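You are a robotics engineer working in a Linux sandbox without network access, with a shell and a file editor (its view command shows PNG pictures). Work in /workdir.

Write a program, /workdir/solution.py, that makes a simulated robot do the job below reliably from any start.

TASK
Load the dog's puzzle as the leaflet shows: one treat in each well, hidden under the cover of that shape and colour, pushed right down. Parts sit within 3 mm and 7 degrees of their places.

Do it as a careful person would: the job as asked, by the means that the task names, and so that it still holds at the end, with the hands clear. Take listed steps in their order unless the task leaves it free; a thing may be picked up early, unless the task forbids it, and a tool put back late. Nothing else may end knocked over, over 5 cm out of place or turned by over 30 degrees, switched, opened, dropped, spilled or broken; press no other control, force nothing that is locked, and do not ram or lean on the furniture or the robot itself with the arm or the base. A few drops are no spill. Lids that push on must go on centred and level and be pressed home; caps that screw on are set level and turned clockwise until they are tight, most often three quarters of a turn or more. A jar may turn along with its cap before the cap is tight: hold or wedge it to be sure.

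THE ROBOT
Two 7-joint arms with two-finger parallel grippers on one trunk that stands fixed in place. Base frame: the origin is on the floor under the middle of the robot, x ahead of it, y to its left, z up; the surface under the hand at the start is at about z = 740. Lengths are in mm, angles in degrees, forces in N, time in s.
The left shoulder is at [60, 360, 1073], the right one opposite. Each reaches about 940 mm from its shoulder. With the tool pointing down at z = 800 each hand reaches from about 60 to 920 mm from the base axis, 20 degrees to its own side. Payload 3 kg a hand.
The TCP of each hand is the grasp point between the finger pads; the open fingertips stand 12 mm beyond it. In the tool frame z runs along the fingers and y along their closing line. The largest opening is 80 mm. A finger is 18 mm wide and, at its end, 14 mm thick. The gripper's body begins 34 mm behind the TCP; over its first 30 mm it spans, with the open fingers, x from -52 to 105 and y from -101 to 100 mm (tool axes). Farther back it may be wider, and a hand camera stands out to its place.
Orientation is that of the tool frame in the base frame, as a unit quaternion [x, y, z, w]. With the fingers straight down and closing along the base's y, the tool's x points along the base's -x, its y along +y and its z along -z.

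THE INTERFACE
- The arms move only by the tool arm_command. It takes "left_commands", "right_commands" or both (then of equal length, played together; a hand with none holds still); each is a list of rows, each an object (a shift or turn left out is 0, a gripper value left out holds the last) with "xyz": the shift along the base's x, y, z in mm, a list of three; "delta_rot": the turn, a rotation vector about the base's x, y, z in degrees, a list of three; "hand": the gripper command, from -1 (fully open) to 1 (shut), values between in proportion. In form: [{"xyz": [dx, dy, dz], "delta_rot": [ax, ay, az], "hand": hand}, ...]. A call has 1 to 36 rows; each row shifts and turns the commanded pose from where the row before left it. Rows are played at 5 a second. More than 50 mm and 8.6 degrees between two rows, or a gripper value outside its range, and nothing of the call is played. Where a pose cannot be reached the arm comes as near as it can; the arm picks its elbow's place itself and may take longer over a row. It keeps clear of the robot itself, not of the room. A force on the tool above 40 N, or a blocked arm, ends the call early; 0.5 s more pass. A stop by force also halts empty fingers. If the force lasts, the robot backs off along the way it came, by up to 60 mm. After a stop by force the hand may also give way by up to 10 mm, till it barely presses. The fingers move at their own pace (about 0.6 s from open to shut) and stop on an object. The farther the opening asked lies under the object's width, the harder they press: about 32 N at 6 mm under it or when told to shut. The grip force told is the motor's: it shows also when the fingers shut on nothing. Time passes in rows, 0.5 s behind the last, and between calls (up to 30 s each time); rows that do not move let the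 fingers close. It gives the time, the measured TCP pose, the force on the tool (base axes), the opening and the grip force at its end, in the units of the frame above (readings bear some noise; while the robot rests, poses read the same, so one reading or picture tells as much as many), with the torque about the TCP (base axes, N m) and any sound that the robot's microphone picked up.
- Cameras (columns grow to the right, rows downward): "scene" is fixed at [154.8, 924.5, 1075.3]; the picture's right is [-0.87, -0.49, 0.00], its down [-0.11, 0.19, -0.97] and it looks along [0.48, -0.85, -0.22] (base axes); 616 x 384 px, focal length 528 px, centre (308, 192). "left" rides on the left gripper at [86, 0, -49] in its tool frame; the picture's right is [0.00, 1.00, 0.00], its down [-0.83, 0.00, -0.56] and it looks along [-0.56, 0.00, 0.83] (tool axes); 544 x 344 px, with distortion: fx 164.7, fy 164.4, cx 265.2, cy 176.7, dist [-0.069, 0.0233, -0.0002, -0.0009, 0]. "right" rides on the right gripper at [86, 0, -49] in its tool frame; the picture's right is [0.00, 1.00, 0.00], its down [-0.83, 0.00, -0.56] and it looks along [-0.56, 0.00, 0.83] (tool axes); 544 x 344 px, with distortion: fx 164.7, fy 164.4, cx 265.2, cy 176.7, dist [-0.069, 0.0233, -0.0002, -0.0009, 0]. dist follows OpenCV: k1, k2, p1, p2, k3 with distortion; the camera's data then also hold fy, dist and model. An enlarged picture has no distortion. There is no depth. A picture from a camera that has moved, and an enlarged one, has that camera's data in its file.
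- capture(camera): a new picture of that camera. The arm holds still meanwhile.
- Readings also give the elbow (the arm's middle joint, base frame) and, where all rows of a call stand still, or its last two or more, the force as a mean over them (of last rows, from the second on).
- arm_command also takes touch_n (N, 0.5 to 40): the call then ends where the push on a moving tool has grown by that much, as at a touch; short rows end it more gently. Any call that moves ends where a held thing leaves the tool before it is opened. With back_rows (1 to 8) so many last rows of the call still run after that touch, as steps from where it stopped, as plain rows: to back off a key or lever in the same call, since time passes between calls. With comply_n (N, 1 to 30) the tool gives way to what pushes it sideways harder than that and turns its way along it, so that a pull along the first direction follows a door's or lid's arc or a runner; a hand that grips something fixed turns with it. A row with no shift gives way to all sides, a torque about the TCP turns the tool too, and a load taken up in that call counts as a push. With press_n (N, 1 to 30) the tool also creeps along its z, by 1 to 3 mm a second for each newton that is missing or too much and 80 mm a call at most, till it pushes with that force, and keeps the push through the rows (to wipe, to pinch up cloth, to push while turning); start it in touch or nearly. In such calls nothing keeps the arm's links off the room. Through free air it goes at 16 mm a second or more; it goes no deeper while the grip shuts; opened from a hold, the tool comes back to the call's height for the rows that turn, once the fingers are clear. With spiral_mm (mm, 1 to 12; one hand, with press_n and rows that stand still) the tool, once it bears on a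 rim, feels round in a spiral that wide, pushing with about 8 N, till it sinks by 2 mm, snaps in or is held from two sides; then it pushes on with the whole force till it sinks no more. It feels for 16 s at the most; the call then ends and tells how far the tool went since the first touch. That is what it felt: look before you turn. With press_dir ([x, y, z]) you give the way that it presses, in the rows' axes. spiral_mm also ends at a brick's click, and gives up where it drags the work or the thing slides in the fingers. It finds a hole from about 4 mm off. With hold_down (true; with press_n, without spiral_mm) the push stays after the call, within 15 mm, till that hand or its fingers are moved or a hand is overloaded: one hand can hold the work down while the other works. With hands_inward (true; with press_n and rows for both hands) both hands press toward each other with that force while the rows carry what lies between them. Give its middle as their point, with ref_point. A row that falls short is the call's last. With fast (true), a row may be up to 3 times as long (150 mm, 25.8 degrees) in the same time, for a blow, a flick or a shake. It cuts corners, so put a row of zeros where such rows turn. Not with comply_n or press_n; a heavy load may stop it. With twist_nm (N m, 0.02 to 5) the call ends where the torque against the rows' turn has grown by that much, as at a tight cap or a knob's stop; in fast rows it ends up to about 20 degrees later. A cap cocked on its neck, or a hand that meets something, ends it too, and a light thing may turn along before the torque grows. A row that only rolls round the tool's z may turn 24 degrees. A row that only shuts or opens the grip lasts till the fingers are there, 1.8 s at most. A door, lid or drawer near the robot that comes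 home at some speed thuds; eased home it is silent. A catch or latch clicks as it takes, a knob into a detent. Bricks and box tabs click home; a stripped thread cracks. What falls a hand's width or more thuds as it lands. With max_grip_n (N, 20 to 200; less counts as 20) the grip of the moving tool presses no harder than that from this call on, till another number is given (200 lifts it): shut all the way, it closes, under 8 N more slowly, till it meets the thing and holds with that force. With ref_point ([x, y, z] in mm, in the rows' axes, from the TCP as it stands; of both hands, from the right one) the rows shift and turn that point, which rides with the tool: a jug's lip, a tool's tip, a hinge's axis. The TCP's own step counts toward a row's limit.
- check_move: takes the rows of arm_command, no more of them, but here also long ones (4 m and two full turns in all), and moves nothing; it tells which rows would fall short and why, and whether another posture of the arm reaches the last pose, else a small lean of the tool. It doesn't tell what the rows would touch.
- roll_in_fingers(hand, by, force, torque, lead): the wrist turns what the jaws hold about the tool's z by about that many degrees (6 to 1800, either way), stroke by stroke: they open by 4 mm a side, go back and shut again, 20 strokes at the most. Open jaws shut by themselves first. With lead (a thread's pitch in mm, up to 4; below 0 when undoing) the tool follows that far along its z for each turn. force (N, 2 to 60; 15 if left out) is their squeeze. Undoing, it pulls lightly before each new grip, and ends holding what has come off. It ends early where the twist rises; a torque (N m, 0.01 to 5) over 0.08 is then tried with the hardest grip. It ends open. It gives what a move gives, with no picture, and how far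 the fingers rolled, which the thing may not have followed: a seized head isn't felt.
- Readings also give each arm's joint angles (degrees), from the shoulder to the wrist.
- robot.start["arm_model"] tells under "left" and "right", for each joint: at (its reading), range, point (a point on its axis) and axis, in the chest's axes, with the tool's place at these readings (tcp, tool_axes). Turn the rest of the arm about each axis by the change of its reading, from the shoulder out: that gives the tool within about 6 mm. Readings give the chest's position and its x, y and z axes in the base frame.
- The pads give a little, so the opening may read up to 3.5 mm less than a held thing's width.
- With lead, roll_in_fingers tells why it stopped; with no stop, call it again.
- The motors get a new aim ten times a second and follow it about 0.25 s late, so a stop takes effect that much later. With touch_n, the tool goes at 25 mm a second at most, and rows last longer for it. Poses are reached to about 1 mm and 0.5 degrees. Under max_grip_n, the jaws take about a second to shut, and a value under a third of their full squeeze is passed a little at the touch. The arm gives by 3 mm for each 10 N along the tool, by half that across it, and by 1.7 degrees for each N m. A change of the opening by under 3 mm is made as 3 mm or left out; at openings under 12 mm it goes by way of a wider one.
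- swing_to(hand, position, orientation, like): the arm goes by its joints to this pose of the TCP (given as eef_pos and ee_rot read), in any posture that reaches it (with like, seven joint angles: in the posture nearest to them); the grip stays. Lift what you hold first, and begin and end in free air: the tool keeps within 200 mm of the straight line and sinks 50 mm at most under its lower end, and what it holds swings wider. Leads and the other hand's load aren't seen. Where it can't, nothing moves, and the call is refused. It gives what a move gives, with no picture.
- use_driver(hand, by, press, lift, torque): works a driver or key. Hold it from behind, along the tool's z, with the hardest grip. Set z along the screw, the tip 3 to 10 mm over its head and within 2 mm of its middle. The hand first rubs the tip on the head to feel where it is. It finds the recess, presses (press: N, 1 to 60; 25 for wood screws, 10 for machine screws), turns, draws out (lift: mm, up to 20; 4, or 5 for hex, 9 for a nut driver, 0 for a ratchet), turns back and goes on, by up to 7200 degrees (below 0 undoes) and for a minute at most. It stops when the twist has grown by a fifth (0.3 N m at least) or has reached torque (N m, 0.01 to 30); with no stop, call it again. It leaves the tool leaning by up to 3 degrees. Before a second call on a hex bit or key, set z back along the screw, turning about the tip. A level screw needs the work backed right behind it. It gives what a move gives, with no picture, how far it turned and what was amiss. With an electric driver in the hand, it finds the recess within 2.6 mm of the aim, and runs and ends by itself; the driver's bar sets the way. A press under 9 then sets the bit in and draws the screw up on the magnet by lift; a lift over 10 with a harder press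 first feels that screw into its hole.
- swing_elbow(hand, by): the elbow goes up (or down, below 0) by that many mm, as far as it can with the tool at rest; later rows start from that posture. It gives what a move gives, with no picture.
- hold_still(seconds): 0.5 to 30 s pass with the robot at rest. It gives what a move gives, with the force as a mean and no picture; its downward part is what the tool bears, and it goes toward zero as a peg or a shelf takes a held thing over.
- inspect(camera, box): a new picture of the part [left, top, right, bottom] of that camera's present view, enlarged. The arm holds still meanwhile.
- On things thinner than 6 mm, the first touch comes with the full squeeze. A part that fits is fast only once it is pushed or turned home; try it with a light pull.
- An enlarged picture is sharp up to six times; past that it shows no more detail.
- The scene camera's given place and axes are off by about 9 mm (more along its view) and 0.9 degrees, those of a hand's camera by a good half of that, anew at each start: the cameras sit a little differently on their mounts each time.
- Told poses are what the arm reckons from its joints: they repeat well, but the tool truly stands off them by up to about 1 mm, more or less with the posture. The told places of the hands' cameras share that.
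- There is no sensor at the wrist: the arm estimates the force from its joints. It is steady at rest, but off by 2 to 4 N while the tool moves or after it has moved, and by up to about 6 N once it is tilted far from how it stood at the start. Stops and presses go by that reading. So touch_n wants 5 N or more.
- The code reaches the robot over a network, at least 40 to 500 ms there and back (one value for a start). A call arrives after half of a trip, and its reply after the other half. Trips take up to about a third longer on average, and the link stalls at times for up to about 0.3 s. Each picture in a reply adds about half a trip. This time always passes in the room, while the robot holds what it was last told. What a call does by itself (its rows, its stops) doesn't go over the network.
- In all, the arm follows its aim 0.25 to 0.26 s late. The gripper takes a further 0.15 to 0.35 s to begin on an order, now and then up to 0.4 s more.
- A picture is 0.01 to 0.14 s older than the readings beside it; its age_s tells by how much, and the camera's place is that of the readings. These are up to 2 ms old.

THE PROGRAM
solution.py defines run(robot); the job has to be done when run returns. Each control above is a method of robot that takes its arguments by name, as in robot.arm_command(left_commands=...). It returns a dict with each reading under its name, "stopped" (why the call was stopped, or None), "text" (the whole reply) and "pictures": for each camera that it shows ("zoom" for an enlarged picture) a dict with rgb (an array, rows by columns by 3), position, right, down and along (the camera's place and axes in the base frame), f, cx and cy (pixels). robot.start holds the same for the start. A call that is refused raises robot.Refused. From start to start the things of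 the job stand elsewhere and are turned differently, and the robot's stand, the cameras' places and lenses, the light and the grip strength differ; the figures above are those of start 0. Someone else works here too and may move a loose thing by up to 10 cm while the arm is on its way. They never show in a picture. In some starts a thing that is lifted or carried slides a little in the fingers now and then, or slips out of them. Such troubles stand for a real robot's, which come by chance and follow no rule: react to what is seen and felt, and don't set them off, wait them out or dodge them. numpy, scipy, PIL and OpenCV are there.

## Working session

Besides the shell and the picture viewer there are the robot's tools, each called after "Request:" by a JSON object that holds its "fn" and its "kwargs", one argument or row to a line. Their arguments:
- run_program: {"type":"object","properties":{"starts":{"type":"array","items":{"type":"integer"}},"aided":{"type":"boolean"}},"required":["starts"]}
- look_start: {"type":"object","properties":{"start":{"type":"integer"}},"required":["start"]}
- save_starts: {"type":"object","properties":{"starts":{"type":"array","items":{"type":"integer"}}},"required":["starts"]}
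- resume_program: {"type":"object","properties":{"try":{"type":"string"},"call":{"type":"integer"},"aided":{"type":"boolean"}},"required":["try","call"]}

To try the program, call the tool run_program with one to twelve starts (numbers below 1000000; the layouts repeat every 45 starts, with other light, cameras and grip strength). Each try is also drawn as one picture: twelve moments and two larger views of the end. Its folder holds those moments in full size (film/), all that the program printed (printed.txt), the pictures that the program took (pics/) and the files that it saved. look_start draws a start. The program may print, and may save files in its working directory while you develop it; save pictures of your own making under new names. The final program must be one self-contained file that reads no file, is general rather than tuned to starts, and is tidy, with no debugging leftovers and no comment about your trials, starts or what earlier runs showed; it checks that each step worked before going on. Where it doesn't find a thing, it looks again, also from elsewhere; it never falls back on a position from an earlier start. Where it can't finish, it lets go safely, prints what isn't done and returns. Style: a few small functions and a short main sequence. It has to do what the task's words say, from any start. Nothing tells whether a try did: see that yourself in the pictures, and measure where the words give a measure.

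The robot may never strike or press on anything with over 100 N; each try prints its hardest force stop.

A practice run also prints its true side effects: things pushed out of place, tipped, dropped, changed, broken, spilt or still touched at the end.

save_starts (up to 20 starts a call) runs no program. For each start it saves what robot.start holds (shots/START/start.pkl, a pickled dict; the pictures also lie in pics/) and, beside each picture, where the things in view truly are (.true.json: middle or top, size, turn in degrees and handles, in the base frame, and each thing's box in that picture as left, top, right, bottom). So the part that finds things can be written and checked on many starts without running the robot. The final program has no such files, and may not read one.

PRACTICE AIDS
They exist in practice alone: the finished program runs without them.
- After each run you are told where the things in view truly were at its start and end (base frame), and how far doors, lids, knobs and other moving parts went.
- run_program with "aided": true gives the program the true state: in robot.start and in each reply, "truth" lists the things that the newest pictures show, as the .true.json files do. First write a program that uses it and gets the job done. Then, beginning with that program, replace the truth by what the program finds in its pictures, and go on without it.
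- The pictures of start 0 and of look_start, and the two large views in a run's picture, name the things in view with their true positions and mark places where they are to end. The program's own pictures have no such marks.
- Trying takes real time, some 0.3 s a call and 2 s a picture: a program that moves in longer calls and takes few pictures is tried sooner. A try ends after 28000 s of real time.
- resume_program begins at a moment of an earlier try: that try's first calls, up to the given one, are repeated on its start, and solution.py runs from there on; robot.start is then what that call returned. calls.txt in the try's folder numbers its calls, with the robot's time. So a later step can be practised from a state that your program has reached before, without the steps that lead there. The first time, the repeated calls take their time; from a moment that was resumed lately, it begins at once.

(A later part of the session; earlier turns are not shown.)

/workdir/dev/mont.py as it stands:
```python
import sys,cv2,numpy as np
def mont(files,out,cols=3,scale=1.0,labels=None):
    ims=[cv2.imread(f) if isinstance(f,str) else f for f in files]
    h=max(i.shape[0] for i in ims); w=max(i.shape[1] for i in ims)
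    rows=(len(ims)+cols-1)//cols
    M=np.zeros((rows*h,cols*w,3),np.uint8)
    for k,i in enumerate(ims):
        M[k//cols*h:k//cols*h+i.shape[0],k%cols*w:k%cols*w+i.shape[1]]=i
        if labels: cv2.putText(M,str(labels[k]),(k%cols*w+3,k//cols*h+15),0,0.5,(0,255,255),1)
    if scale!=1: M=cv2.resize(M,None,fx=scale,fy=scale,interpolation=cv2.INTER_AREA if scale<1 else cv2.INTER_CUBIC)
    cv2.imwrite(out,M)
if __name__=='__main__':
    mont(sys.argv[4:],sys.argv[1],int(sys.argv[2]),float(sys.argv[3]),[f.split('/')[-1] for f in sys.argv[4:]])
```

```bash
cd /workdir && awk '/load \(.red., .red/{c++} c>=1' runs/020_start30/log.txt | cut -c1-260 | head -75
```

```text
load ('red', 'red')
 plan red [702.9 -55.9 759.    0.3   0. ] left (300, 0, 0, 0, 0) goal [481.  256.9 789.    7.5   0. ] cost 9.4
  L t225 n11  [703.4 -55.7 860.2 -59.8   0.1] gap 30.8 F [-0.3, 0.3, 0.2] J [ 25  55  12  66 -11  60 -22] 
  L t226 n1  [703.5 -55.7 860.2 -59.8   0.1] gap 62.8 F [-0.3, 0.3, 0.2] J [ 25  55  12  66 -11  60 -22] 
   fit remeasure measure red [702.9 -55.9 759.    0.3   0. ] d [ 3.8  1.8 -0.3  0.2  0. ] match 1.00 pic 51
  L t228 n5  [706.5 -54.2 815.2 -59.3  -0.1] gap 62.8 F [1.8, 0.9, 1.0] J [ 26  60  11  64 -12  57 -22] 
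  L t230 n8 {'touch_n': 9} [706.9 -53.9 769.2 -59.3   0.1] gap 62.8 F [0.7, 0.6, 0.7] J [ 26  65  11  61 -12  55 -22] 
   fit remeasure measure red [706.7 -54.  758.7   0.4   0. ] d [0. 0. 0. 0. 0.] match 0.00 pic 52
SETBACK the red cover is not where it was pic 52
recover red
  L t232 n6  [707.  -53.9 860.4 -59.3   0.1] gap 62.8 F [-1.2, 0.4, -1.3] J [ 25  56  12  65 -11  61 -22] 
find_parts 
  L t236 n15  [ 469.9  329.2 1049.5   -0.6   -0.1] gap 62.8 F [-0.2, 1.1, -0.5] J [  6 -22  -2 145  -1  57   5] 
   wide 53
   standing red [646. -36. 759.   0.   0.] -> [646.3 -32.9 759.   -5.4   0. ] match 0.95 pic 54
review 
  L t240 n10  [580.7 228.8 949.9 -38.9   0. ] gap 62.8 F [0.3, 0.6, -0.4] J [ 14   8   1 128   0  44 -25] 
   fit look_into measure_well blue [575.2 269.3 770.    7.5   0. ] d [ 0.1 -0.2  0.1 -0.   0. ] match 0.95 pic 55
   fit misfit measure treat [575.3 269.1 779.1   7.5   0. ] d [-0.7  1.  -0.   0.4  0. ] match 1.00 pic 55
   sits [-0.7  1.   0.4] 2.2 True
   fit look_into measure_well green [534.3 181.2 770.    7.5   0. ] d [-0.2  0.1  0.3 -0.   0. ] match 1.00 pic 56
   fit misfit measure treat [534.1 181.3 779.3   7.5   0. ] d [ 0.1  0.3 -0.1 -0.7  0. ] match 0.75 pic 56
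   sits [ 0.1  0.3 -0.7] 2.2 True
   fit look_into measure_well purple [637.4 195.3 770.    7.5   0. ] d [-0.6  0.4  0.1 -0.1  0. ] match 1.00 pic 57
   fit misfit measure treat [636.8 195.7 779.1   7.4   0. ] d [ 0.3  0.4 -0.  -0.3  0. ] match 1.00 pic 57
   sits [ 0.3  0.4 -0.3] 2.2 True
   fit look_into measure_well red [481.  256.9 770.    7.5   0. ] d [ 0.1 -0.1  0.1 -0.   0. ] match 1.00 pic 58
   fit misfit measure treat [481.1 256.8 779.1   7.5   0. ] d [ 0.4  0.4  0.  -0.1  0. ] match 1.00 pic 58
   sits [ 0.4  0.4 -0.1] 2.2 True
   fit look_into measure_well yellow [669.4 281.7 770.    7.5   0. ] d [-0.4 -0.3  0.1 -0.1  0. ] match 1.00 pic 59
   fit misfit measure treat [668.9 281.4 779.1   7.4   0. ] d [ 0.3  1.3 -0.  -0.5  0. ] match 1.00 pic 59
   sits [ 0.3  1.3 -0.5] 2.2 True
load ('red', 'red')
 plan red [646.3 -32.9 759.   -5.4   0. ] right (90, 0, 0, 0, 0) goal [481.  256.9 789.    7.5   0. ] cost 9.3
  L t245 n13  [ 379.6  520.4 1050.1   -0.3    0.1] gap 62.8 F [-0.9, 1.9, 1.4] J [-10 -34 -16 154 -10  60 -18] 
  R t250 n18  [646.5 -33.5 859.9  84.3  -0.1] gap 80.0 F [1.0, 0.7, -1.0] J [ 17  37  14  98 -11  46 -48] 
  R t251 n1  [646.5 -33.4 859.9  84.7  -0.1] gap 63.2 F [0.5, 1.6, -1.0] J [ 17  37  14  98 -12  46 -49] 
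   fit remeasure measure red [646.3 -32.9 759.   -5.4   0. ] d [ 1.3  2.1 -1.   2.1  0. ] match 0.96 pic 60
  R t253 n5  [648.  -30.9 814.2  86.6  -0.2] gap 63.2 F [-0.6, 0.5, -1.5] J [ 18  42  13  97 -13  42 -49] 
  R t255 n8 {'touch_n': 9} [646.4 -30.5 769.4  86.6  -0.1] gap 63.2 F [0.4, 0.4, 0.4] J [ 18  48  12  96 -14  39 -49] 
   fit remeasure measure red [647.5 -30.7 758.   -3.3   0. ] d [-0.2  1.3 -1.2 -0.5 -0. ] match 1.00 pic 61
  R t257 n4 {'touch_n': 9} [647.8 -29.3 767.5  86.6   0.2] gap 63.2 F [0.4, 0.7, 0.0] J [ 18  48  12  95 -14  38 -49] 
  R t259 n3 {'max_grip_n': 20} [648.1 -29.5 767.7  86.7   0.2] gap 42.5 F [0.0, 0.1, -1.6] J [ 18  48  12  95 -14  38 -49] 
  R t260 n5  [648.2 -29.4 830.3  86.6   0.2] gap 42.5 F [-1.4, -0.9, 0.8] J [ 17  41  14  97 -13  43 -50] 
  R t264 n15  [481.  256.2 898.2  97.4  -0. ] gap 42.5 F [0.6, -0.3, -2.2] J [ 43  48  19  74 -16  60 -34] 
   fit line_up measure red [481.1 256.2 887.2   7.4   0.3] d [-0.1 -0.1  1.  -0.   0.7] match 1.00 pic 62
   fit line_up measure_well red [481.  256.9 770.    7.5   0. ] d [-1.6 -1.1  0.1 -0.   0. ] match 0.96 pic 62
   fit misfit measure treat [479.4 255.8 779.1   7.5   0. ] d [ 0.4  1.1 -0.   1.8  0. ] match 0.81 pic 62
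   sits [0.4 1.1 1.8] 2.8 True
lower (array([479.4, 255.8, 799.1,  97.5,   1. ]), np.float64(798.4))
  R t266 n9  [479.5 256.4 821.6  97.4   0.8] gap 42.5 F [-1.0, 0.7, 0.2] J [ 43  55  18  74 -17  53 -34] 
  R t271 n18 {'touch_n': 6} [479.2 256.5 799.3  97.4   1.1] gap 42.5 F [-0.4, 0.8, -0.3] J [ 43  57  17  74 -18  51 -33] 
  R t272 n1  [478.7 256.9 799.6  97.4   1.2] gap 56.6 F [-2.8, 1.0, -0.3] J [ 43  57  17  74 -18  51 -33] 
  R t273 n4  [479.5 256.1 833.8  97.4   1.1] gap 56.6 F [0.0, 0.2, -1.1] J [ 43  53  18  75 -17  53 -34] 
push_home 
  R t274 n1  [479.4 256.2 834.8  97.4   1.1] gap 42.9 F [-0.8, 0.1, -1.8] J [ 43  53  18  76 -17  53 -34] 
  R t277 n10 {'touch_n': 7} [479.5 255.3 817.8  97.4   1.1] gap 42.9 F [-0.3, 0.4, 1.3] J [ 43  54  18  75 -18  52 -33] 
  R t279 n6 {'press_n': 14, 'press_dir': [0, 0, -1]} [480.6 257.  814.3  97.4   0.9] gap 42.9 F [-1.9, 0.4, 13.3] J [ 43  55  17  74 -18  52 -33] 
  R t280 n4  [479.1 255.3 851.9  97.4   1. ] gap 42.9 F [0.4, 1.1, -1.9] J [ 42  52  19  76 -17  55 -34] 
  R t281 n3  [479.2 255.4 860.   97.4   1. ] gap 42.9 F [0.1, 1.4, -0.3] J [ 42  51  19  76 -16  56 -34] 
SETBACK the red cover is not right down pic 62
recover red
find_parts 
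  R t287 n22  [ 380.6 -520.6 1050.5    0.     0.2] gap 42.9 F [-2.1, 1.2, 0.4] J [  2 -37 -27 153 -18  62 -12] 
  L t290 n9  [ 469.8  329.4 1050.1    0.3   -0. ] gap 62.8 F [1.1, 0.8, -0.2] J [  2 -22   2 145   1  57   4] 
   wide 63
  L t298 n32  [ 545.1  243.4  865.2 -189.8   -0.3] gap 62.8 F [-0.7, -0.5, 2.9] J [  13   12    0  138    1   30 -177] 
  L t300 n1  [ 545.1  243.4  865.2 -189.8   -0.3] gap 80.0 F [-0.7, -0.6, 2.9] J [  13   12    0  138    1   30 -177] 
  L t304 n17  [ 487.   332.5  865.4 -104.6   -0.1] gap 80.0 F [2.2, 1.2, 0.5] J [  15    3  -11  151    1   26 -102] 
  L t309 n17  [388.6 275.8 865.4 -14.4   0.1] gap 80.0 F [-1.2, 1.4, 1.0] J [ 15  -9  -1 167   0  22   0] 
  L t314 n17  [439.1 179.7 865.1  70.6   0.1] gap 80.0 F [-2.3, 2.1, 1.9] J [ 15   2  11 153  -1  25  97] 
   fallen red [466. 255. 789.   0.   0.] -> [466. 255. 789. 180.  90.] match 0.00 pics [64, 65, 66, 67]
  L t321 n15  [ 609.1  199.3 1050.2    0.2   -0.1] gap 80.0 F [-0.8, -0.1, -0.1] J [  9   5   7 115   0  60  17] 
   wide 68
  L t325 n13  [ 379.6  519.6 1049.6   -0.5   -0.1] gap 80.0 F [0.5, 1.1, 0.7] J [ -6 -35 -19 153 -12  60 -17] 
```

```bash
cd /workdir && awk '$0 ~ /27[0-9]\.|26[4-9]\./' runs/020_start30/calls.txt | head -20 | cut -c1-220; head -3 runs/020_start30/calls.txt; cat > solution.py <<'E'
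import numpy as np, cv2
def run(robot):
    s=robot.start
    print({k:s[k] for k in ('clock','right_eef_pos','right_finger_gap')})
    r=robot.capture(camera='right'); cv2.imwrite('a.png',r['pictures']['right']['rgb'][...,::-1])
    print([t for t in r['truth'] if 'red' in str(t.get('name',t))] if isinstance(r['truth'],list) else r['truth'])
    r=robot.inspect(camera='scene',box=[280,180,440,300]); cv2.imwrite('b.png',r['pictures']['zoom']['rgb'][...,::-1])
E
```

```text
190 264.0 s arm_command
191 264.0 s inspect
192 266.5 s arm_command
193 270.6 s arm_command
194 271.6 s arm_command
195 272.9 s arm_command
196 274.3 s arm_command
197 276.8 s arm_command
198 278.6 s arm_command
199 279.9 s arm_command
765 1269.4 s arm_command
766 1269.4 s inspect
767 1270.3 s swing_elbow
768 1274.3 s arm_command
769 1274.3 s inspect
770 1275.2 s swing_elbow
771 1279.2 s arm_command
772 1279.2 s inspect
1342 2265.5 s arm_command
1343 2266.7 s swing_elbow
1 1.4 s swing_elbow
2 4.7 s arm_command
3 5.6 s swing_elbow
```

Request:
{"fn": "resume_program", "kwargs": {
  "try": "020_start30",
  "call": 195,
  "aided": true
}}

```text
start 30: the program ran to its end; ended at 273 s after 2 calls; force stops 0; side effects: dp round is still touched; picture: runs/021_start30/film.png
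truly, at the start (base frame, mm): puzzle board middle [579.0, 229.0, 759.0], turned 8.0 degrees; dog treat middle [499.0, 473.0, 753.0], turned -73.0 degrees; red round cover middle [705.0, -54.0, 759.0], turned -137.0 degrees; dog treat middle [522.0, 427.0, 753.0], turned -70.0 degrees; blue square cover middle [909.0, 93.0, 759.0], turned -84.0 degrees; dog treat middle [557.0, 503.0, 753.0], turned -56.0 degrees; yellow hexagonal cover middle [566.0, 44.0, 759.0], turned -64.0 degrees; dog treat middle [580.0, 456.0, 753.0], turned -61.0 degrees; green oval cover middle [545.0, -80.0, 759.0], turned 129.0 degrees; dog treat middle [627.0, 509.0, 753.0], turned -73.0 degrees; purple arched cover middle [680.0, 43.0, 759.0], turned -57.0 degrees; feeder cover middle [620.0, -205.0, 754.0], turned -90.0 degrees; ant moat middle [765.0, -195.0, 753.0], turned -90.0 degrees; hanger rod middle [765.0, -290.0, 795.0], turned 90.0 degrees; treat plate middle [568.0, 479.0, 746.0], turned -63.0 degrees; nectar dish middle [640.0, -430.0, 774.0], turned -90.0 degrees
truly, at the end (base frame, mm): puzzle board middle [579.0, 229.0, 759.0], turned 8.0 degrees; dog treat middle [636.0, 196.0, 779.0], turned -82.0 degrees; red round cover middle [486.0, 255.0, 825.0], turned -127.0 degrees; dog treat middle [490.0, 253.0, 779.0], turned -100.0 degrees; blue square cover middle [909.0, 93.0, 759.0], turned -84.0 degrees; dog treat middle [533.0, 181.0, 779.0], turned -83.0 degrees; yellow hexagonal cover middle [566.0, 44.0, 759.0], turned -64.0 degrees; dog treat middle [573.0, 270.0, 779.0], turned -82.0 degrees; green oval cover middle [545.0, -80.0, 759.0], turned 129.0 degrees; dog treat middle [668.0, 283.0, 779.0], turned -83.0 degrees; purple arched cover middle [680.0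, 43.0, 759.0], turned -57.0 degrees; treat plate middle [568.0, 479.0, 746.0], turned -63.0 degrees
{'clock': 272.9, 'right_eef_pos': [479.5, 256.3, 833.7], 'right_finger_gap': 56.6}
[{'name': 'red round cover', 'centre': [486.0, 255.0, 826.0], 'size': [43.0, 43.0, 38.0], 'yaw': -127.0, 'tilt': 1, 'foot_top_z': [806.0, 845.0]}]
```

```bash
cd /workdir && ls runs/021_start30 runs/021_start30/pics; python3 dev/mont.py dev/m.png 2 1 runs/021_start30/a.png runs/021_start30/b.png runs/020_start30/o061.jpg runs/020_start30/o062.jpg
```

```text
runs/021_start30:
a.png
b.png
calls.txt
film
film.png
pics
printed.txt
solution.py

runs/021_start30/pics:
230_right.json
230_right.png
231_zoom.json
231_zoom.png
```

View /workdir/dev/m.png

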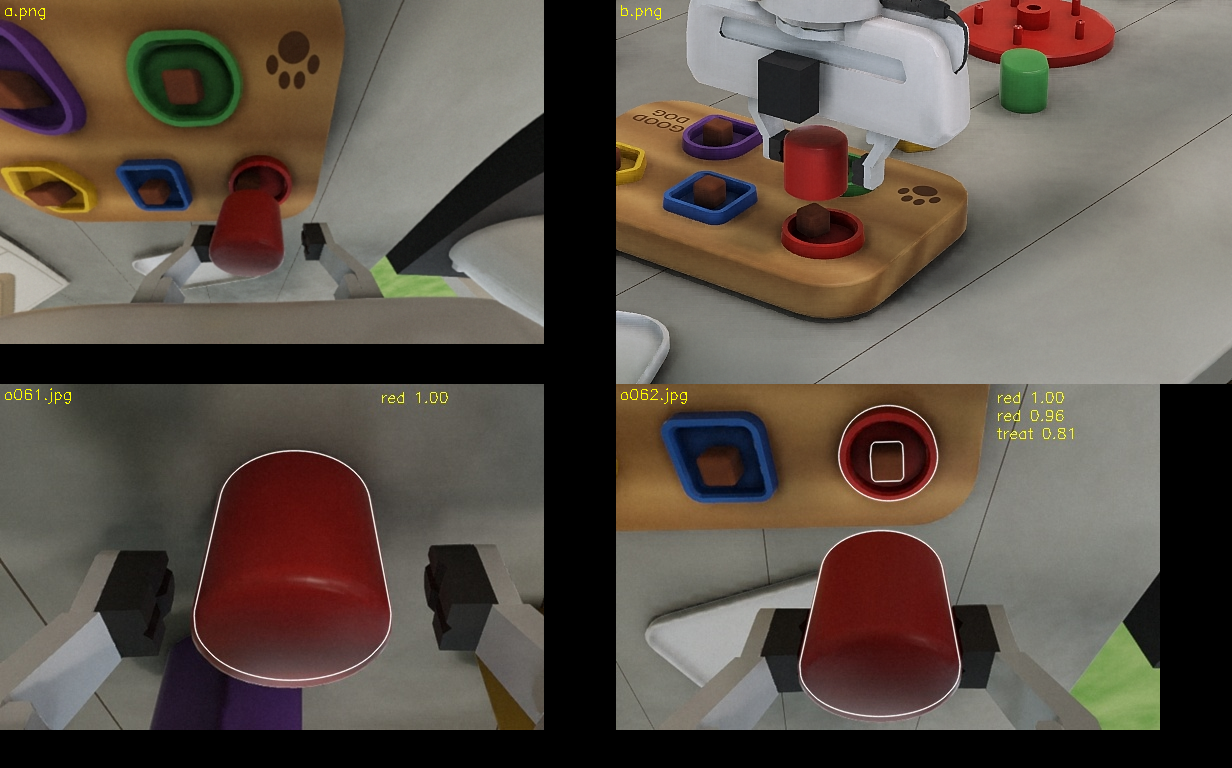

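```bash
cd /workdir && cat > solution.py <<'E'
import numpy as np, cv2
def run(robot):
    def show(tag):
        r=robot.inspect(camera='right',box=[180,120,360,300]); cv2.imwrite(tag+'.png',r['pictures']['zoom']['rgb'][...,::-1])
        r=robot.capture(camera='right')
        print(tag,r['right_eef_pos'],r['right_finger_gap'],r['right_ft_force'],[(t['name'][:3],t['centre'],t['yaw'],t['tilt']) for t in r['truth'] if abs(t['centre'][0]-480)<25 and abs(t['centre'][1]-256)<25])
    show('a')
    robot.arm_command(right_commands=[{'hand':1-56.5/40}]); show('b')
    for k in range(3):
        robot.arm_command(right_commands=[{'xyz':[0,0,5]},{'xyz':[0,0,0]}]); show('c%d'%k)
    robot.arm_command(right_commands=[{'hand':-1}]); show('d')
    robot.hold_still(seconds=5); show('e')
E
```

```text
(no output)
```

Request:
{"fn": "resume_program", "kwargs": {
  "try": "020_start30",
  "call": 193,
  "aided": true
}}

```text
start 30: the program crashed; ended at 271 s after 2 calls; force stops 0; side effects: dp round is still touched; picture: runs/022_start30/film.png
truly, at the start (base frame, mm): puzzle board middle [579.0, 229.0, 759.0], turned 8.0 degrees; dog treat middle [499.0, 473.0, 753.0], turned -73.0 degrees; red round cover middle [705.0, -54.0, 759.0], turned -137.0 degrees; dog treat middle [522.0, 427.0, 753.0], turned -70.0 degrees; blue square cover middle [909.0, 93.0, 759.0], turned -84.0 degrees; dog treat middle [557.0, 503.0, 753.0], turned -56.0 degrees; yellow hexagonal cover middle [566.0, 44.0, 759.0], turned -64.0 degrees; dog treat middle [580.0, 456.0, 753.0], turned -61.0 degrees; green oval cover middle [545.0, -80.0, 759.0], turned 129.0 degrees; dog treat middle [627.0, 509.0, 753.0], turned -73.0 degrees; purple arched cover middle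 [680.0, 43.0, 759.0], turned -57.0 degrees; feeder cover middle [620.0, -205.0, 754.0], turned -90.0 degrees; ant moat middle [765.0, -195.0, 753.0], turned -90.0 degrees; hanger rod middle [765.0, -290.0, 795.0], turned 90.0 degrees; treat plate middle [568.0, 479.0, 746.0], turned -63.0 degrees; nectar dish middle [640.0, -430.0, 774.0], turned -90.0 degrees
truly, at the end (base frame, mm): puzzle board middle [579.0, 229.0, 759.0], turned 8.0 degrees; dog treat middle [636.0, 196.0, 779.0], turned -82.0 degrees; red round cover middle [480.0, 255.0, 791.0], turned -127.0 degrees; dog treat middle [480.0, 256.0, 779.0], turned -82.0 degrees; blue square cover middle [909.0, 93.0, 759.0], turned -84.0 degrees; dog treat middle [533.0, 181.0, 779.0], turned -83.0 degrees; yellow hexagonal cover middle [566.0, 44.0, 759.0], turned -64.0 degrees; dog treat middle [573.0, 270.0, 779.0], turned -82.0 degrees; green oval cover middle [545.0, -80.0, 759.0], turned 129.0 degrees; dog treat middle [668.0, 283.0, 779.0], turned -83.0 degrees; purple arched cover middle [680.0, 43.0, 759.0], turned -57.0 degrees; treat plate middle [568.0, 479.0, 746.0], turned -63.0 degrees
Traceback (most recent call last):
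  File "solution.py", line 7, in run
    show('a')
    ~~~~^^^^^
  File "solution.py", line 6, in show
    print(tag,r['right_eef_pos'],r['right_finger_gap'],r['right_ft_force'],[(t['name'][:3],t['centre'],t['yaw'],t['tilt']) for t in r['truth'] if abs(t['centre'][0]-480)<25 and abs(t['centre'][1]-256)<25])
              ~^^^^^^^^^^^^^^^^^
KeyError: 'right_eef_pos'
```

```bash
cd /workdir && cat > solution.py <<'E'
import numpy as np, cv2
def run(robot):
    def show(tag,q):
        r=robot.inspect(camera='right',box=[180,120,360,300]); cv2.imwrite(tag+'.png',r['pictures']['zoom']['rgb'][...,::-1])
        r=robot.capture(camera='right')
        print(tag,q['right_eef_pos'],q['right_finger_gap'],q['right_ft_force'],[(t['name'][:3],t['centre'],t['yaw'],t.get('tilt')) for t in r['truth'] if 'centre' in t and abs(t['centre'][0]-480)<25 and abs(t['centre'][1]-256)<25])
    show('a',robot.start)
    show('b',robot.arm_command(right_commands=[{'hand':1-56.5/40}]))
    for k in range(3):
        show('c%d'%k,robot.arm_command(right_commands=[{'xyz':[0,0,5]},{'xyz':[0,0,0]}]))
    show('d',robot.arm_command(right_commands=[{'hand':-1}]))
    show('e',robot.hold_still(seconds=5))
E
```

```text
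(no output)
```

Request:
{"fn": "resume_program", "kwargs": {
  "try": "020_start30",
  "call": 193,
  "aided": true
}}

```text
start 30: the program ran to its end; ended at 282 s after 20 calls; force stops 0; side effects: dp round is still touched; picture: runs/023_start30/film.png
truly, at the start (base frame, mm): puzzle board middle [579.0, 229.0, 759.0], turned 8.0 degrees; dog treat middle [499.0, 473.0, 753.0], turned -73.0 degrees; red round cover middle [705.0, -54.0, 759.0], turned -137.0 degrees; dog treat middle [522.0, 427.0, 753.0], turned -70.0 degrees; blue square cover middle [909.0, 93.0, 759.0], turned -84.0 degrees; dog treat middle [557.0, 503.0, 753.0], turned -56.0 degrees; yellow hexagonal cover middle [566.0, 44.0, 759.0], turned -64.0 degrees; dog treat middle [580.0, 456.0, 753.0], turned -61.0 degrees; green oval cover middle [545.0, -80.0, 759.0], turned 129.0 degrees; dog treat middle [627.0, 509.0, 753.0], turned -73.0 degrees; purple arched cover middle [680.0, 43.0, 759.0], turned -57.0 degrees; feeder cover middle [620.0, -205.0, 754.0], turned -90.0 degrees; ant moat middle [765.0, -195.0, 753.0], turned -90.0 degrees; hanger rod middle [765.0, -290.0, 795.0], turned 90.0 degrees; treat plate middle [568.0, 479.0, 746.0], turned -63.0 degrees; nectar dish middle [640.0, -430.0, 774.0], turned -90.0 degrees
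truly, at the end (base frame, mm): puzzle board middle [579.0, 229.0, 759.0], turned 8.0 degrees; dog treat middle [636.0, 196.0, 779.0], turned -82.0 degrees; red round cover middle [498.0, 257.0, 806.0], turned -127.0 degrees; dog treat middle [491.0, 257.0, 779.0], turned -86.0 degrees; blue square cover middle [909.0, 93.0, 759.0], turned -84.0 degrees; dog treat middle [533.0, 181.0, 779.0], turned -83.0 degrees; dog treat middle [573.0, 270.0, 779.0], turned -82.0 degrees; green oval cover middle [545.0, -80.0, 759.0], turned 129.0 degrees; dog treat middle [668.0, 283.0, 779.0], turned -83.0 degrees; treat plate middle [568.0, 479.0, 746.0], turned -63.0 degrees
a [479.5, 256.6, 799.3] 42.5 [-0.4, 0.8, -0.3] [('red', [480.0, 255.0, 791.0], -127.0, 1), ('dog', [480.0, 256.0, 779.0], -82.0, 0)]
b [479.0, 257.0, 799.6] 56.6 [-1.4, 1.4, 0.0] [('red', [484.0, 255.0, 796.0], -126.0, 12), ('dog', [480.0, 256.0, 779.0], -82.0, 0)]
c0 [479.4, 255.8, 804.6] 56.6 [-0.7, 1.2, -1.0] [('red', [485.0, 255.0, 800.0], -126.0, 10), ('dog', [480.0, 256.0, 779.0], -82.0, 0)]
c1 [479.3, 255.8, 809.3] 56.6 [-0.6, -0.2, -1.1] [('red', [486.0, 255.0, 801.0], -127.0, 1), ('dog', [481.0, 256.0, 779.0], -83.0, 0)]
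c2 [479.1, 256.1, 813.9] 56.6 [-0.6, 0.3, -2.6] [('red', [486.0, 255.0, 806.0], -127.0, 1), ('dog', [481.0, 256.0, 779.0], -83.0, 0)]
d [479.0, 256.1, 813.8] 79.6 [-0.6, 0.3, -2.6] [('red', [498.0, 257.0, 806.0], -127.0, 1), ('dog', [491.0, 257.0, 779.0], -86.0, 0)]
e [479.1, 256.1, 813.8] 79.6 [-0.6, 0.2, -2.6] [('red', [498.0, 257.0, 806.0], -127.0, 1), ('dog', [491.0, 257.0, 779.0], -86.0, 0)]
```

```bash
cd /workdir && python3 dev/mont.py dev/m.png 2 1 runs/023_start30/a.png runs/023_start30/b.png runs/023_start30/c2.png runs/023_start30/e.png
```

```text
(no output)
```

View /workdir/dev/m.png

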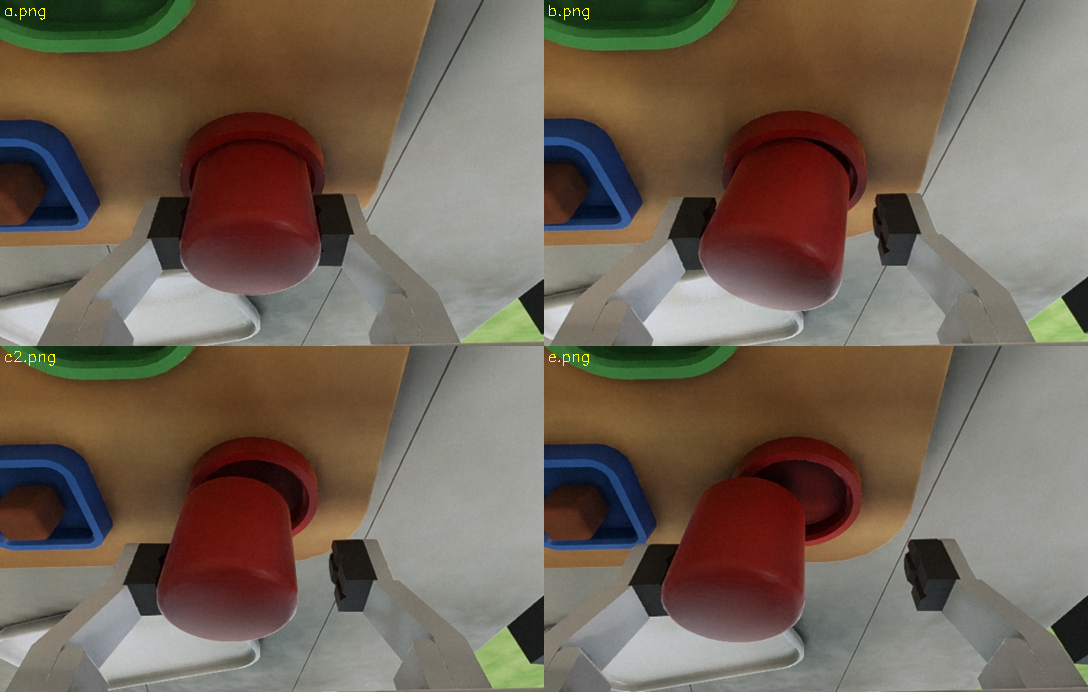

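```bash
cd /workdir && cat > solution.py <<'E'
import numpy as np, cv2
S={'xyz':[0,0,0]}
def run(robot):
    def show(tag,q):
        r=robot.capture(camera='right')
        print(tag,q['right_eef_pos'],q['right_finger_gap'],q['right_ft_force'],[(t['name'][:3],t['centre'],t['yaw'],t.get('tilt')) for t in r['truth'] if 'centre' in t and abs(t['centre'][0]-480)<25 and abs(t['centre'][1]-256)<25])
    def do(tag,rows,**k): show(tag,robot.arm_command(right_commands=rows,**k))
    gap=lambda g:[{'hand':1-g/40}]
    do('open4',gap(46.5))
    do('down',[{'xyz':[0,0,-1.5]}]*4+[S,S],touch_n=15)
    do('open8',gap(50.5))
    do('side',[{'xyz':[0,1.5,0]}]*4+[S,S],touch_n=15)
    do('back',[{'xyz':[0,-1.5,0]}]*4+[S,S],touch_n=15)
    do('open14',gap(56.5))
    do('up',[{'xyz':[0,0,8]}]*4+[S,S])
E
```

```text
(no output)
```

Request:
{"fn": "resume_program", "kwargs": {
  "try": "020_start30",
  "call": 193,
  "aided": true
}}

```text
start 30: the program ran to its end; ended at 283 s after 14 calls; force stops 0; side effects: dp round is still touched; picture: runs/024_start30/film.png
truly, at the start (base frame, mm): puzzle board middle [579.0, 229.0, 759.0], turned 8.0 degrees; dog treat middle [499.0, 473.0, 753.0], turned -73.0 degrees; red round cover middle [705.0, -54.0, 759.0], turned -137.0 degrees; dog treat middle [522.0, 427.0, 753.0], turned -70.0 degrees; blue square cover middle [909.0, 93.0, 759.0], turned -84.0 degrees; dog treat middle [557.0, 503.0, 753.0], turned -56.0 degrees; yellow hexagonal cover middle [566.0, 44.0, 759.0], turned -64.0 degrees; dog treat middle [580.0, 456.0, 753.0], turned -61.0 degrees; green oval cover middle [545.0, -80.0, 759.0], turned 129.0 degrees; dog treat middle [627.0, 509.0, 753.0], turned -73.0 degrees; purple arched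 cover middle [680.0, 43.0, 759.0], turned -57.0 degrees; feeder cover middle [620.0, -205.0, 754.0], turned -90.0 degrees; ant moat middle [765.0, -195.0, 753.0], turned -90.0 degrees; hanger rod middle [765.0, -290.0, 795.0], turned 90.0 degrees; treat plate middle [568.0, 479.0, 746.0], turned -63.0 degrees; nectar dish middle [640.0, -430.0, 774.0], turned -90.0 degrees
truly, at the end (base frame, mm): puzzle board middle [579.0, 229.0, 759.0], turned 8.0 degrees; dog treat middle [636.0, 196.0, 779.0], turned -82.0 degrees; red round cover middle [486.0, 255.0, 817.0], turned -127.0 degrees; dog treat middle [490.0, 253.0, 779.0], turned -95.0 degrees; blue square cover middle [909.0, 93.0, 759.0], turned -84.0 degrees; dog treat middle [533.0, 181.0, 779.0], turned -83.0 degrees; dog treat middle [573.0, 270.0, 779.0], turned -82.0 degrees; green oval cover middle [545.0, -80.0, 759.0], turned 129.0 degrees; dog treat middle [668.0, 283.0, 779.0], turned -83.0 degrees; treat plate middle [568.0, 479.0, 746.0], turned -63.0 degrees
open4 [479.3, 256.8, 799.3] 46.4 [-2.6, 0.6, -0.5] [('red', [481.0, 255.0, 792.0], -127.0, 3), ('dog', [480.0, 256.0, 779.0], -82.0, 0)]
down [480.6, 257.0, 797.1] 46.4 [-1.3, 2.7, 4.6] [('red', [482.0, 255.0, 791.0], -127.0, 5), ('dog', [480.0, 256.0, 779.0], -82.0, 0)]
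open8 [480.1, 257.2, 797.2] 50.3 [-2.1, 0.8, -1.0] [('red', [482.0, 256.0, 792.0], -127.0, 8), ('dog', [480.0, 256.0, 779.0], -82.0, 0)]
side [482.4, 259.4, 796.1] 50.3 [2.2, -6.7, 5.1] [('red', [484.0, 257.0, 794.0], -126.0, 15), ('dog', [480.0, 256.0, 779.0], -82.0, 0)]
back [480.1, 256.8, 796.8] 50.3 [0.6, 1.6, 4.6] [('red', [482.0, 255.0, 792.0], -126.0, 10), ('dog', [480.0, 256.0, 779.0], -82.0, 0)]
open14 [479.7, 257.1, 797.0] 56.2 [-0.4, 1.0, 0.0] [('red', [484.0, 256.0, 794.0], -126.0, 14), ('dog', [480.0, 256.0, 779.0], -82.0, 0)]
up [479.6, 256.3, 825.3] 56.2 [-0.3, -1.0, 0.5] [('red', [486.0, 255.0, 817.0], -127.0, 1), ('dog', [490.0, 253.0, 779.0], -95.0, 0)]
```

```bash
cd /workdir && cat > /tmp/head.py <<'E'
import numpy as np, cv2
S={'xyz':[0,0,0]}
def run(robot):
    def show(tag,q):
        r=robot.capture(camera='right')
        print(tag,q['right_eef_pos'],q['right_finger_gap'],q['right_gripper_force'],q['right_ft_force'],[(t['name'][:3],t['centre'],t['yaw'],t.get('tilt')) for t in r['truth'] if 'centre' in t and abs(t['centre'][0]-480)<25 and abs(t['centre'][1]-256)<25],(q['stopped'] or '')[:30])
    def do(tag,rows,**k): show(tag,robot.arm_command(right_commands=rows,**k))
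    gap=lambda g:[{'hand':1-g/40}]
    def probe():
        do('  open',gap(50.5)); do('  shut',[{'hand':1},S,S],max_grip_n=20)
E
cat /tmp/head.py - > solution.py <<'E'
    do('press',[S]*8,press_n=14,press_dir=[0,0,-1]); do('ease',[{'xyz':[0,0,0.5]},S,S])
    probe()
    do('press',[S]*8,press_n=30,press_dir=[0,0,-1]); do('ease',[{'xyz':[0,0,0.5]},S,S])
    probe()
    do('open3',gap(46))
    do('press',[S]*8,press_n=30,press_dir=[0,0,-1]); do('ease',[{'xyz':[0,0,0.5]},S,S])
    probe()
    do('open3',gap(46))
    do('roll',[{'delta_rot':[0,0,8]}]*3+[S,S])
    probe()
    do('hard',[{'hand':1},S,S],max_grip_n=200)
    probe()
    do('open14',gap(56.5))
    do('up',[{'xyz':[0,0,8]}]*4+[S,S])
E
```

```text
(no output)
```

Request:
{"fn": "resume_program", "kwargs": {
  "try": "020_start30",
  "call": 193,
  "aided": true
}}

```text
start 30: the program ran to its end; ended at 307 s after 44 calls; force stops 0; side effects: none; picture: runs/025_start30/film.png
truly, at the start (base frame, mm): puzzle board middle [579.0, 229.0, 759.0], turned 8.0 degrees; dog treat middle [499.0, 473.0, 753.0], turned -73.0 degrees; red round cover middle [705.0, -54.0, 759.0], turned -137.0 degrees; dog treat middle [522.0, 427.0, 753.0], turned -70.0 degrees; blue square cover middle [909.0, 93.0, 759.0], turned -84.0 degrees; dog treat middle [557.0, 503.0, 753.0], turned -56.0 degrees; yellow hexagonal cover middle [566.0, 44.0, 759.0], turned -64.0 degrees; dog treat middle [580.0, 456.0, 753.0], turned -61.0 degrees; green oval cover middle [545.0, -80.0, 759.0], turned 129.0 degrees; dog treat middle [627.0, 509.0, 753.0], turned -73.0 degrees; purple arched cover middle [680.0, 43.0, 759.0], turned -57.0 degrees; feeder cover middle [620.0, -205.0, 754.0], turned -90.0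 degrees; ant moat middle [765.0, -195.0, 753.0], turned -90.0 degrees; hanger rod middle [765.0, -290.0, 795.0], turned 90.0 degrees; treat plate middle [568.0, 479.0, 746.0], turned -63.0 degrees; nectar dish middle [640.0, -430.0, 774.0], turned -90.0 degrees
truly, at the end (base frame, mm): puzzle board middle [581.0, 230.0, 759.0], turned 7.0 degrees; dog treat middle [637.0, 197.0, 779.0], turned -83.0 degrees; red round cover middle [482.0, 258.0, 789.0], turned -115.0 degrees; dog treat middle [482.0, 258.0, 779.0], turned -83.0 degrees; blue square cover middle [909.0, 93.0, 759.0], turned -84.0 degrees; dog treat middle [534.0, 183.0, 779.0], turned -83.0 degrees; yellow hexagonal cover middle [566.0, 44.0, 759.0], turned -64.0 degrees; dog treat middle [575.0, 271.0, 779.0], turned -83.0 degrees; green oval cover middle [545.0, -80.0, 759.0], turned 129.0 degrees; dog treat middle [670.0, 283.0, 779.0], turned -83.0 degrees; treat plate middle [568.0, 479.0, 746.0], turned -63.0 degrees
('dog', [480.0, 256.0, 779.0], -82.0, 0)] 
ease [480.1, 258.9, 797.2] 42.9 19.2 [-10.6, -13.5, 29.1] [('red', [480.0, 257.0, 789.0], -127.0, 0), ('dog', [480.0, 256.0, 779.0], -82.0, 0)] 
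  open [480.0, 258.6, 797.0] 50.7 0.1 [-0.2, -2.5, 0.0] [('red', [482.0, 257.0, 792.0], -126.0, 9), ('dog', [480.0, 257.0, 779.0], -82.0, 0)] 
  shut [480.1, 259.2, 797.3] 42.9 19.2 [0.1, -0.6, 0.3] [('red', [480.0, 257.0, 789.0], -127.0, 1), ('dog', [480.0, 257.0, 779.0], -82.0, 0)] 
open3 [480.0, 259.1, 797.1] 46.0 0.0 [-0.6, -0.9, 0.3] [('red', [481.0, 257.0, 790.0], -127.0, 4), ('dog', [480.0, 257.0, 779.0], -82.0, 0)] 
press [482.6, 260.2, 796.3] 46.8 18.6 [-5.0, -9.6, 28.3] [('red', [482.0, 258.0, 792.0], -126.0, 10), ('dog', [480.0, 257.0, 779.0], -82.0, 0)] 
ease [480.7, 260.0, 797.2] 43.7 8.5 [-4.4, -2.0, 0.4] [('red', [481.0, 257.0, 790.0], -127.0, 3), ('dog', [480.0, 257.0, 779.0], -82.0, 0)] stopped in row 2 (right hand):
  open [481.4, 259.9, 796.7] 50.3 0.0 [-2.8, 0.2, -0.8] [('red', [480.0, 257.0, 789.0], -127.0, 0), ('dog', [480.0, 257.0, 779.0], -82.0, 0)] 
  shut [480.9, 259.8, 796.6] 42.9 19.5 [-1.3, 0.2, -1.1] [('red', [481.0, 257.0, 789.0], -127.0, 0), ('dog', [481.0, 257.0, 779.0], -83.0, 0)] 
open3 [480.9, 259.8, 796.9] 46.0 0.1 [-0.2, 1.3, -0.9] [('red', [481.0, 257.0, 789.0], -127.0, 0), ('dog', [481.0, 257.0, 779.0], -83.0, 0)] 
roll [481.2, 259.8, 797.0] 46.4 1.3 [-3.1, -1.3, 0.0] [('red', [481.0, 257.0, 789.0], -117.0, 0), ('dog', [481.0, 257.0, 779.0], -83.0, 0)] 
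  open [481.7, 259.7, 796.3] 50.3 0.1 [-1.3, -0.4, 0.6] [('red', [481.0, 257.0, 789.0], -117.0, 0), ('dog', [481.0, 257.0, 779.0], -83.0, 0)] 
  shut [480.2, 259.7, 796.1] 42.5 19.0 [-2.6, -1.6, 1.0] [('red', [481.0, 258.0, 789.0], -117.0, 0), ('dog', [481.0, 258.0, 779.0], -83.0, 0)] 
hard [480.3, 259.7, 796.1] 42.5 32.6 [-2.9, -1.8, 1.0] [('red', [482.0, 258.0, 789.0], -117.0, 0), ('dog', [481.0, 258.0, 779.0], -83.0, 0)] 
  open [481.2, 260.4, 796.7] 50.3 0.1 [-1.0, -0.1, -0.4] [('red', [481.0, 258.0, 789.0], -117.0, 0), ('dog', [481.0, 258.0, 779.0], -83.0, 0)] 
  shut [480.7, 260.1, 797.0] 42.1 19.6 [-4.0, -1.3, 1.3] [('red', [482.0, 258.0, 789.0], -115.0, 1), ('dog', [482.0, 258.0, 779.0], -83.0, 0)] 
open14 [481.7, 259.9, 796.1] 56.2 0.1 [-0.6, 0.7, -0.1] [('red', [482.0, 258.0, 789.0], -115.0, 0), ('dog', [482.0, 258.0, 779.0], -83.0, 0)] 
up [481.7, 260.0, 828.3] 56.2 0.0 [1.3, 1.3, -1.2] [('red', [482.0, 258.0, 789.0], -115.0, 0), ('dog', [482.0, 258.0, 779.0], -83.0, 0)]
```

```bash
cd /workdir && sed -i "s/abs(t\['centre'\]\[0\]-480)<25 and abs(t\['centre'\]\[1\]-256)<25/t['name'][:3]=='red'/" /tmp/head.py && cat /tmp/head.py - > solution.py <<'E'
    do('up',[{'xyz':[0,0,20]}]*2+[{'xyz':[-6,-26,0]}]*8+[{'xyz':[0,0,-20]}]*4+[S,S])
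    for k in range(4):
        do('lower',[{'xyz':[0,0,-1.5]}]*30+[S,S],touch_n=6)
        do('open3',gap(46.5))
        do('scrape',[{'xyz':[0,0,-1]}]*10+[S,S],touch_n=30)
        do('open14',gap(56.5))
        do('up',[{'xyz':[0,0,15]}]*3+[S,S])
        q=robot.arm_command(right_commands=gap(13)); show('feel',q)
        if q['right_finger_gap']<15: break
E
```

```text
(no output)
```

Request:
{"fn": "resume_program", "kwargs": {
  "try": "020_start30",
  "call": 196,
  "aided": true
}}

```text
start 30: the program ran to its end; ended at 338 s after 50 calls; force stops 0; side effects: dp round is still touched; picture: runs/026_start30/film.png
truly, at the start (base frame, mm): puzzle board middle [579.0, 229.0, 759.0], turned 8.0 degrees; dog treat middle [499.0, 473.0, 753.0], turned -73.0 degrees; red round cover middle [705.0, -54.0, 759.0], turned -137.0 degrees; dog treat middle [522.0, 427.0, 753.0], turned -70.0 degrees; blue square cover middle [909.0, 93.0, 759.0], turned -84.0 degrees; dog treat middle [557.0, 503.0, 753.0], turned -56.0 degrees; yellow hexagonal cover middle [566.0, 44.0, 759.0], turned -64.0 degrees; dog treat middle [580.0, 456.0, 753.0], turned -61.0 degrees; green oval cover middle [545.0, -80.0, 759.0], turned 129.0 degrees; dog treat middle [627.0, 509.0, 753.0], turned -73.0 degrees; purple arched cover middle [680.0, 43.0, 759.0], turned -57.0 degrees; feeder cover middle [620.0, -205.0, 754.0], turned -90.0 degrees; ant moat middle [765.0, -195.0, 753.0], turned -90.0 degrees; hanger rod middle [765.0, -290.0, 795.0], turned 90.0 degrees; treat plate middle [568.0, 479.0, 746.0], turned -63.0 degrees; nectar dish middle [640.0, -430.0, 774.0], turned -90.0 degrees
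truly, at the end (base frame, mm): puzzle board middle [579.0, 229.0, 759.0], turned 8.0 degrees; dog treat middle [636.0, 196.0, 779.0], turned -82.0 degrees; red round cover middle [432.0, 45.0, 794.0], turned -126.0 degrees; dog treat middle [490.0, 253.0, 779.0], turned -100.0 degrees; blue square cover middle [909.0, 93.0, 759.0], turned -84.0 degrees; dog treat middle [533.0, 181.0, 779.0], turned -83.0 degrees; yellow hexagonal cover middle [566.0, 44.0, 759.0], turned -64.0 degrees; dog treat middle [573.0, 270.0, 779.0], turned -82.0 degrees; green oval cover middle [545.0, -80.0, 759.0], turned 129.0 degrees; dog treat middle [668.0, 283.0, 779.0], turned -83.0 degrees; purple arched cover middle [680.0, 43.0, 759.0], turned -57.0 degrees; feeder cover middle [620.0, -205.0, 754.0], turned -90.0 degrees; treat plate middle [568.0, 479.0, 746.0], turned -63.0 degrees; ant moat middle [765.0, -195.0, 753.0], turned -90.0 degrees
('red', [432.0, 46.0, 786.0], -127.0, 1)] 
lower [432.3, 48.4, 767.6] 42.9 19.5 [-0.5, -0.8, 1.3] [('red', [432.0, 46.0, 759.0], -127.0, 1)] stopped in row 20 (right hand)
open3 [431.8, 47.9, 767.6] 46.8 0.1 [-0.3, -1.6, 0.8] [('red', [434.0, 46.0, 760.0], -127.0, 1)] 
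scrape [435.0, 49.4, 766.9] 47.2 0.9 [0.5, -1.8, 19.5] [('red', [436.0, 47.0, 761.0], -127.0, 7)] 
open14 [434.8, 49.6, 767.3] 56.9 0.1 [-0.5, 0.5, 0.1] [('red', [442.0, 48.0, 759.0], -127.0, 1)] 
up [431.3, 48.1, 802.4] 56.9 0.0 [-1.8, -1.0, 0.8] [('red', [438.0, 47.0, 794.0], -126.0, 2)] 
feel [431.3, 48.1, 802.2] 42.9 19.7 [-1.8, -1.0, 1.0] [('red', [431.0, 46.0, 794.0], -126.0, 2)] 
lower [431.8, 48.5, 767.8] 42.9 19.7 [1.7, -0.7, 0.8] [('red', [432.0, 47.0, 759.0], -126.0, 1)] stopped in row 26 (right hand)
open3 [431.3, 48.1, 767.8] 46.8 0.0 [2.3, 0.2, 0.2] [('red', [434.0, 47.0, 760.0], -126.0, 2)] 
scrape [435.2, 49.3, 766.9] 47.2 1.7 [1.8, -1.7, 17.3] [('red', [436.0, 47.0, 762.0], -126.0, 8)] 
open14 [435.1, 48.8, 767.5] 56.9 0.1 [-1.0, 0.3, 0.5] [('red', [442.0, 48.0, 759.0], -127.0, 1)] 
up [431.3, 47.8, 802.3] 56.9 0.0 [1.7, 1.1, -1.5] [('red', [439.0, 47.0, 794.0], -127.0, 1)] 
feel [431.3, 47.9, 802.1] 42.9 19.5 [1.7, 1.2, -1.3] [('red', [432.0, 46.0, 794.0], -127.0, 1)] 
lower [431.7, 48.7, 767.9] 42.9 20.3 [0.3, -0.5, 0.4] [('red', [432.0, 47.0, 759.0], -127.0, 1)] stopped in row 26 (right hand)
open3 [431.2, 48.3, 767.8] 46.8 0.1 [0.5, 1.2, -1.3] [('red', [433.0, 47.0, 759.0], -127.0, 1)] 
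scrape [435.5, 49.1, 766.6] 47.2 1.3 [3.4, -2.0, 16.9] [('red', [436.0, 47.0, 762.0], -126.0, 9)] 
open14 [435.4, 48.8, 767.2] 56.9 0.1 [0.0, -0.3, -0.5] [('red', [443.0, 48.0, 759.0], -127.0, 1)] 
up [431.2, 48.2, 802.8] 56.9 0.0 [0.4, -0.7, -0.8] [('red', [439.0, 47.0, 794.0], -126.0, 1)] 
feel [431.2, 48.3, 802.6] 42.9 19.7 [0.5, -0.7, -0.6] [('red', [432.0, 46.0, 794.0], -126.0, 1)] 
lower [431.6, 48.5, 767.8] 42.9 19.4 [0.2, 1.1, -0.6] [('red', [432.0, 46.0, 759.0], -126.0, 1)] stopped in row 25 (right hand)
open3 [431.6, 48.5, 767.8] 46.8 0.1 [0.1, 1.0, -0.7] [('red', [434.0, 47.0, 759.0], -126.0, 1)] 
scrape [435.1, 49.4, 766.9] 47.2 1.8 [2.0, 0.2, 17.8] [('red', [436.0, 47.0, 761.0], -126.0, 7)] 
open14 [435.1, 49.3, 767.3] 56.9 0.1 [-1.0, 0.4, 0.3] [('red', [442.0, 48.0, 759.0], -126.0, 1)] 
up [431.2, 47.5, 802.4] 56.9 0.1 [0.3, 0.8, -1.1] [('red', [439.0, 46.0, 794.0], -126.0, 1)] 
feel [431.2, 47.6, 802.1] 42.9 20.0 [0.3, 0.8, -0.8] [('red', [432.0, 45.0, 794.0], -126.0, 1)]
```

```bash
cd /workdir && sed -n 183,190p runs/020_start30/calls.txt; cat /tmp/head.py - > solution.py <<'E'
    show('start',robot.start)
    cmd=lambda rows,**k: robot.arm_command(right_commands=rows,**k)
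    cmd([{'hand':1},S,S],max_grip_n=20)
    do('open',gap(56.5))
    do('up',[{'xyz':[0,0,15]}]*3+[S,S])
E
```

```text
183 251.0 s inspect
184 252.7 s arm_command
185 255.4 s arm_command
186 255.5 s inspect
187 256.9 s arm_command
188 258.9 s arm_command
189 260.4 s arm_command
190 264.0 s arm_command
```

Request:
{"fn": "resume_program", "kwargs": {
  "try": "020_start30",
  "call": 187,
  "aided": true
}}

```text
start 30: the program ran to its end; ended at 262 s after 6 calls; force stops 0; side effects: dp round is still touched; picture: runs/027_start30/film.png
truly, at the start (base frame, mm): puzzle board middle [579.0, 229.0, 759.0], turned 8.0 degrees; dog treat middle [499.0, 473.0, 753.0], turned -73.0 degrees; red round cover middle [705.0, -54.0, 759.0], turned -137.0 degrees; dog treat middle [522.0, 427.0, 753.0], turned -70.0 degrees; blue square cover middle [909.0, 93.0, 759.0], turned -84.0 degrees; dog treat middle [557.0, 503.0, 753.0], turned -56.0 degrees; yellow hexagonal cover middle [566.0, 44.0, 759.0], turned -64.0 degrees; dog treat middle [580.0, 456.0, 753.0], turned -61.0 degrees; green oval cover middle [545.0, -80.0, 759.0], turned 129.0 degrees; dog treat middle [627.0, 509.0, 753.0], turned -73.0 degrees; purple arched cover middle [680.0, 43.0, 759.0], turned -57.0 degrees; feeder cover middle [620.0, -205.0, 754.0], turned -90.0 degrees; ant moat middle [765.0, -195.0, 753.0], turned -90.0 degrees; hanger rod middle [765.0, -290.0, 795.0], turned 90.0 degrees; treat plate middle [568.0, 479.0, 746.0], turned -63.0 degrees; nectar dish middle [640.0, -430.0, 774.0], turned -90.0 degrees
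truly, at the end (base frame, mm): puzzle board middle [579.0, 229.0, 759.0], turned 8.0 degrees; dog treat middle [636.0, 196.0, 779.0], turned -82.0 degrees; red round cover middle [655.0, -32.0, 804.0], turned -138.0 degrees; dog treat middle [480.0, 256.0, 779.0], turned -82.0 degrees; blue square cover middle [909.0, 93.0, 759.0], turned -84.0 degrees; dog treat middle [533.0, 181.0, 779.0], turned -83.0 degrees; yellow hexagonal cover middle [566.0, 44.0, 759.0], turned -64.0 degrees; dog treat middle [573.0, 270.0, 779.0], turned -82.0 degrees; green oval cover middle [545.0, -80.0, 759.0], turned 129.0 degrees; dog treat middle [668.0, 283.0, 779.0], turned -83.0 degrees; purple arched cover middle [680.0, 43.0, 759.0], turned -57.0 degrees; feeder cover middle [620.0, -205.0, 754.0], turned -90.0 degrees; ant moat middle [765.0, -195.0, 753.0], turned -90.0 degrees; hanger rod middle [765.0, -290.0, 795.0], turned 90.0 degrees; treat plate middle [568.0, 479.0, 746.0], turned -63.0 degrees; nectar dish middle [640.0, -430.0, 774.0], turned -90.0 degrees
start [648.0, -29.2, 767.4] 63.2 0.1 [0.4, 0.7, 0.0] [('red', [648.0, -31.0, 759.0], -138.0, 0)] 
open [648.3, -29.5, 767.4] 56.6 0.1 [-0.3, -0.7, -1.1] [('red', [655.0, -32.0, 759.0], -138.0, 1)] 
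up [648.4, -29.6, 812.5] 56.6 0.1 [-1.6, -0.5, -0.5] [('red', [655.0, -32.0, 804.0], -138.0, 1)]
```

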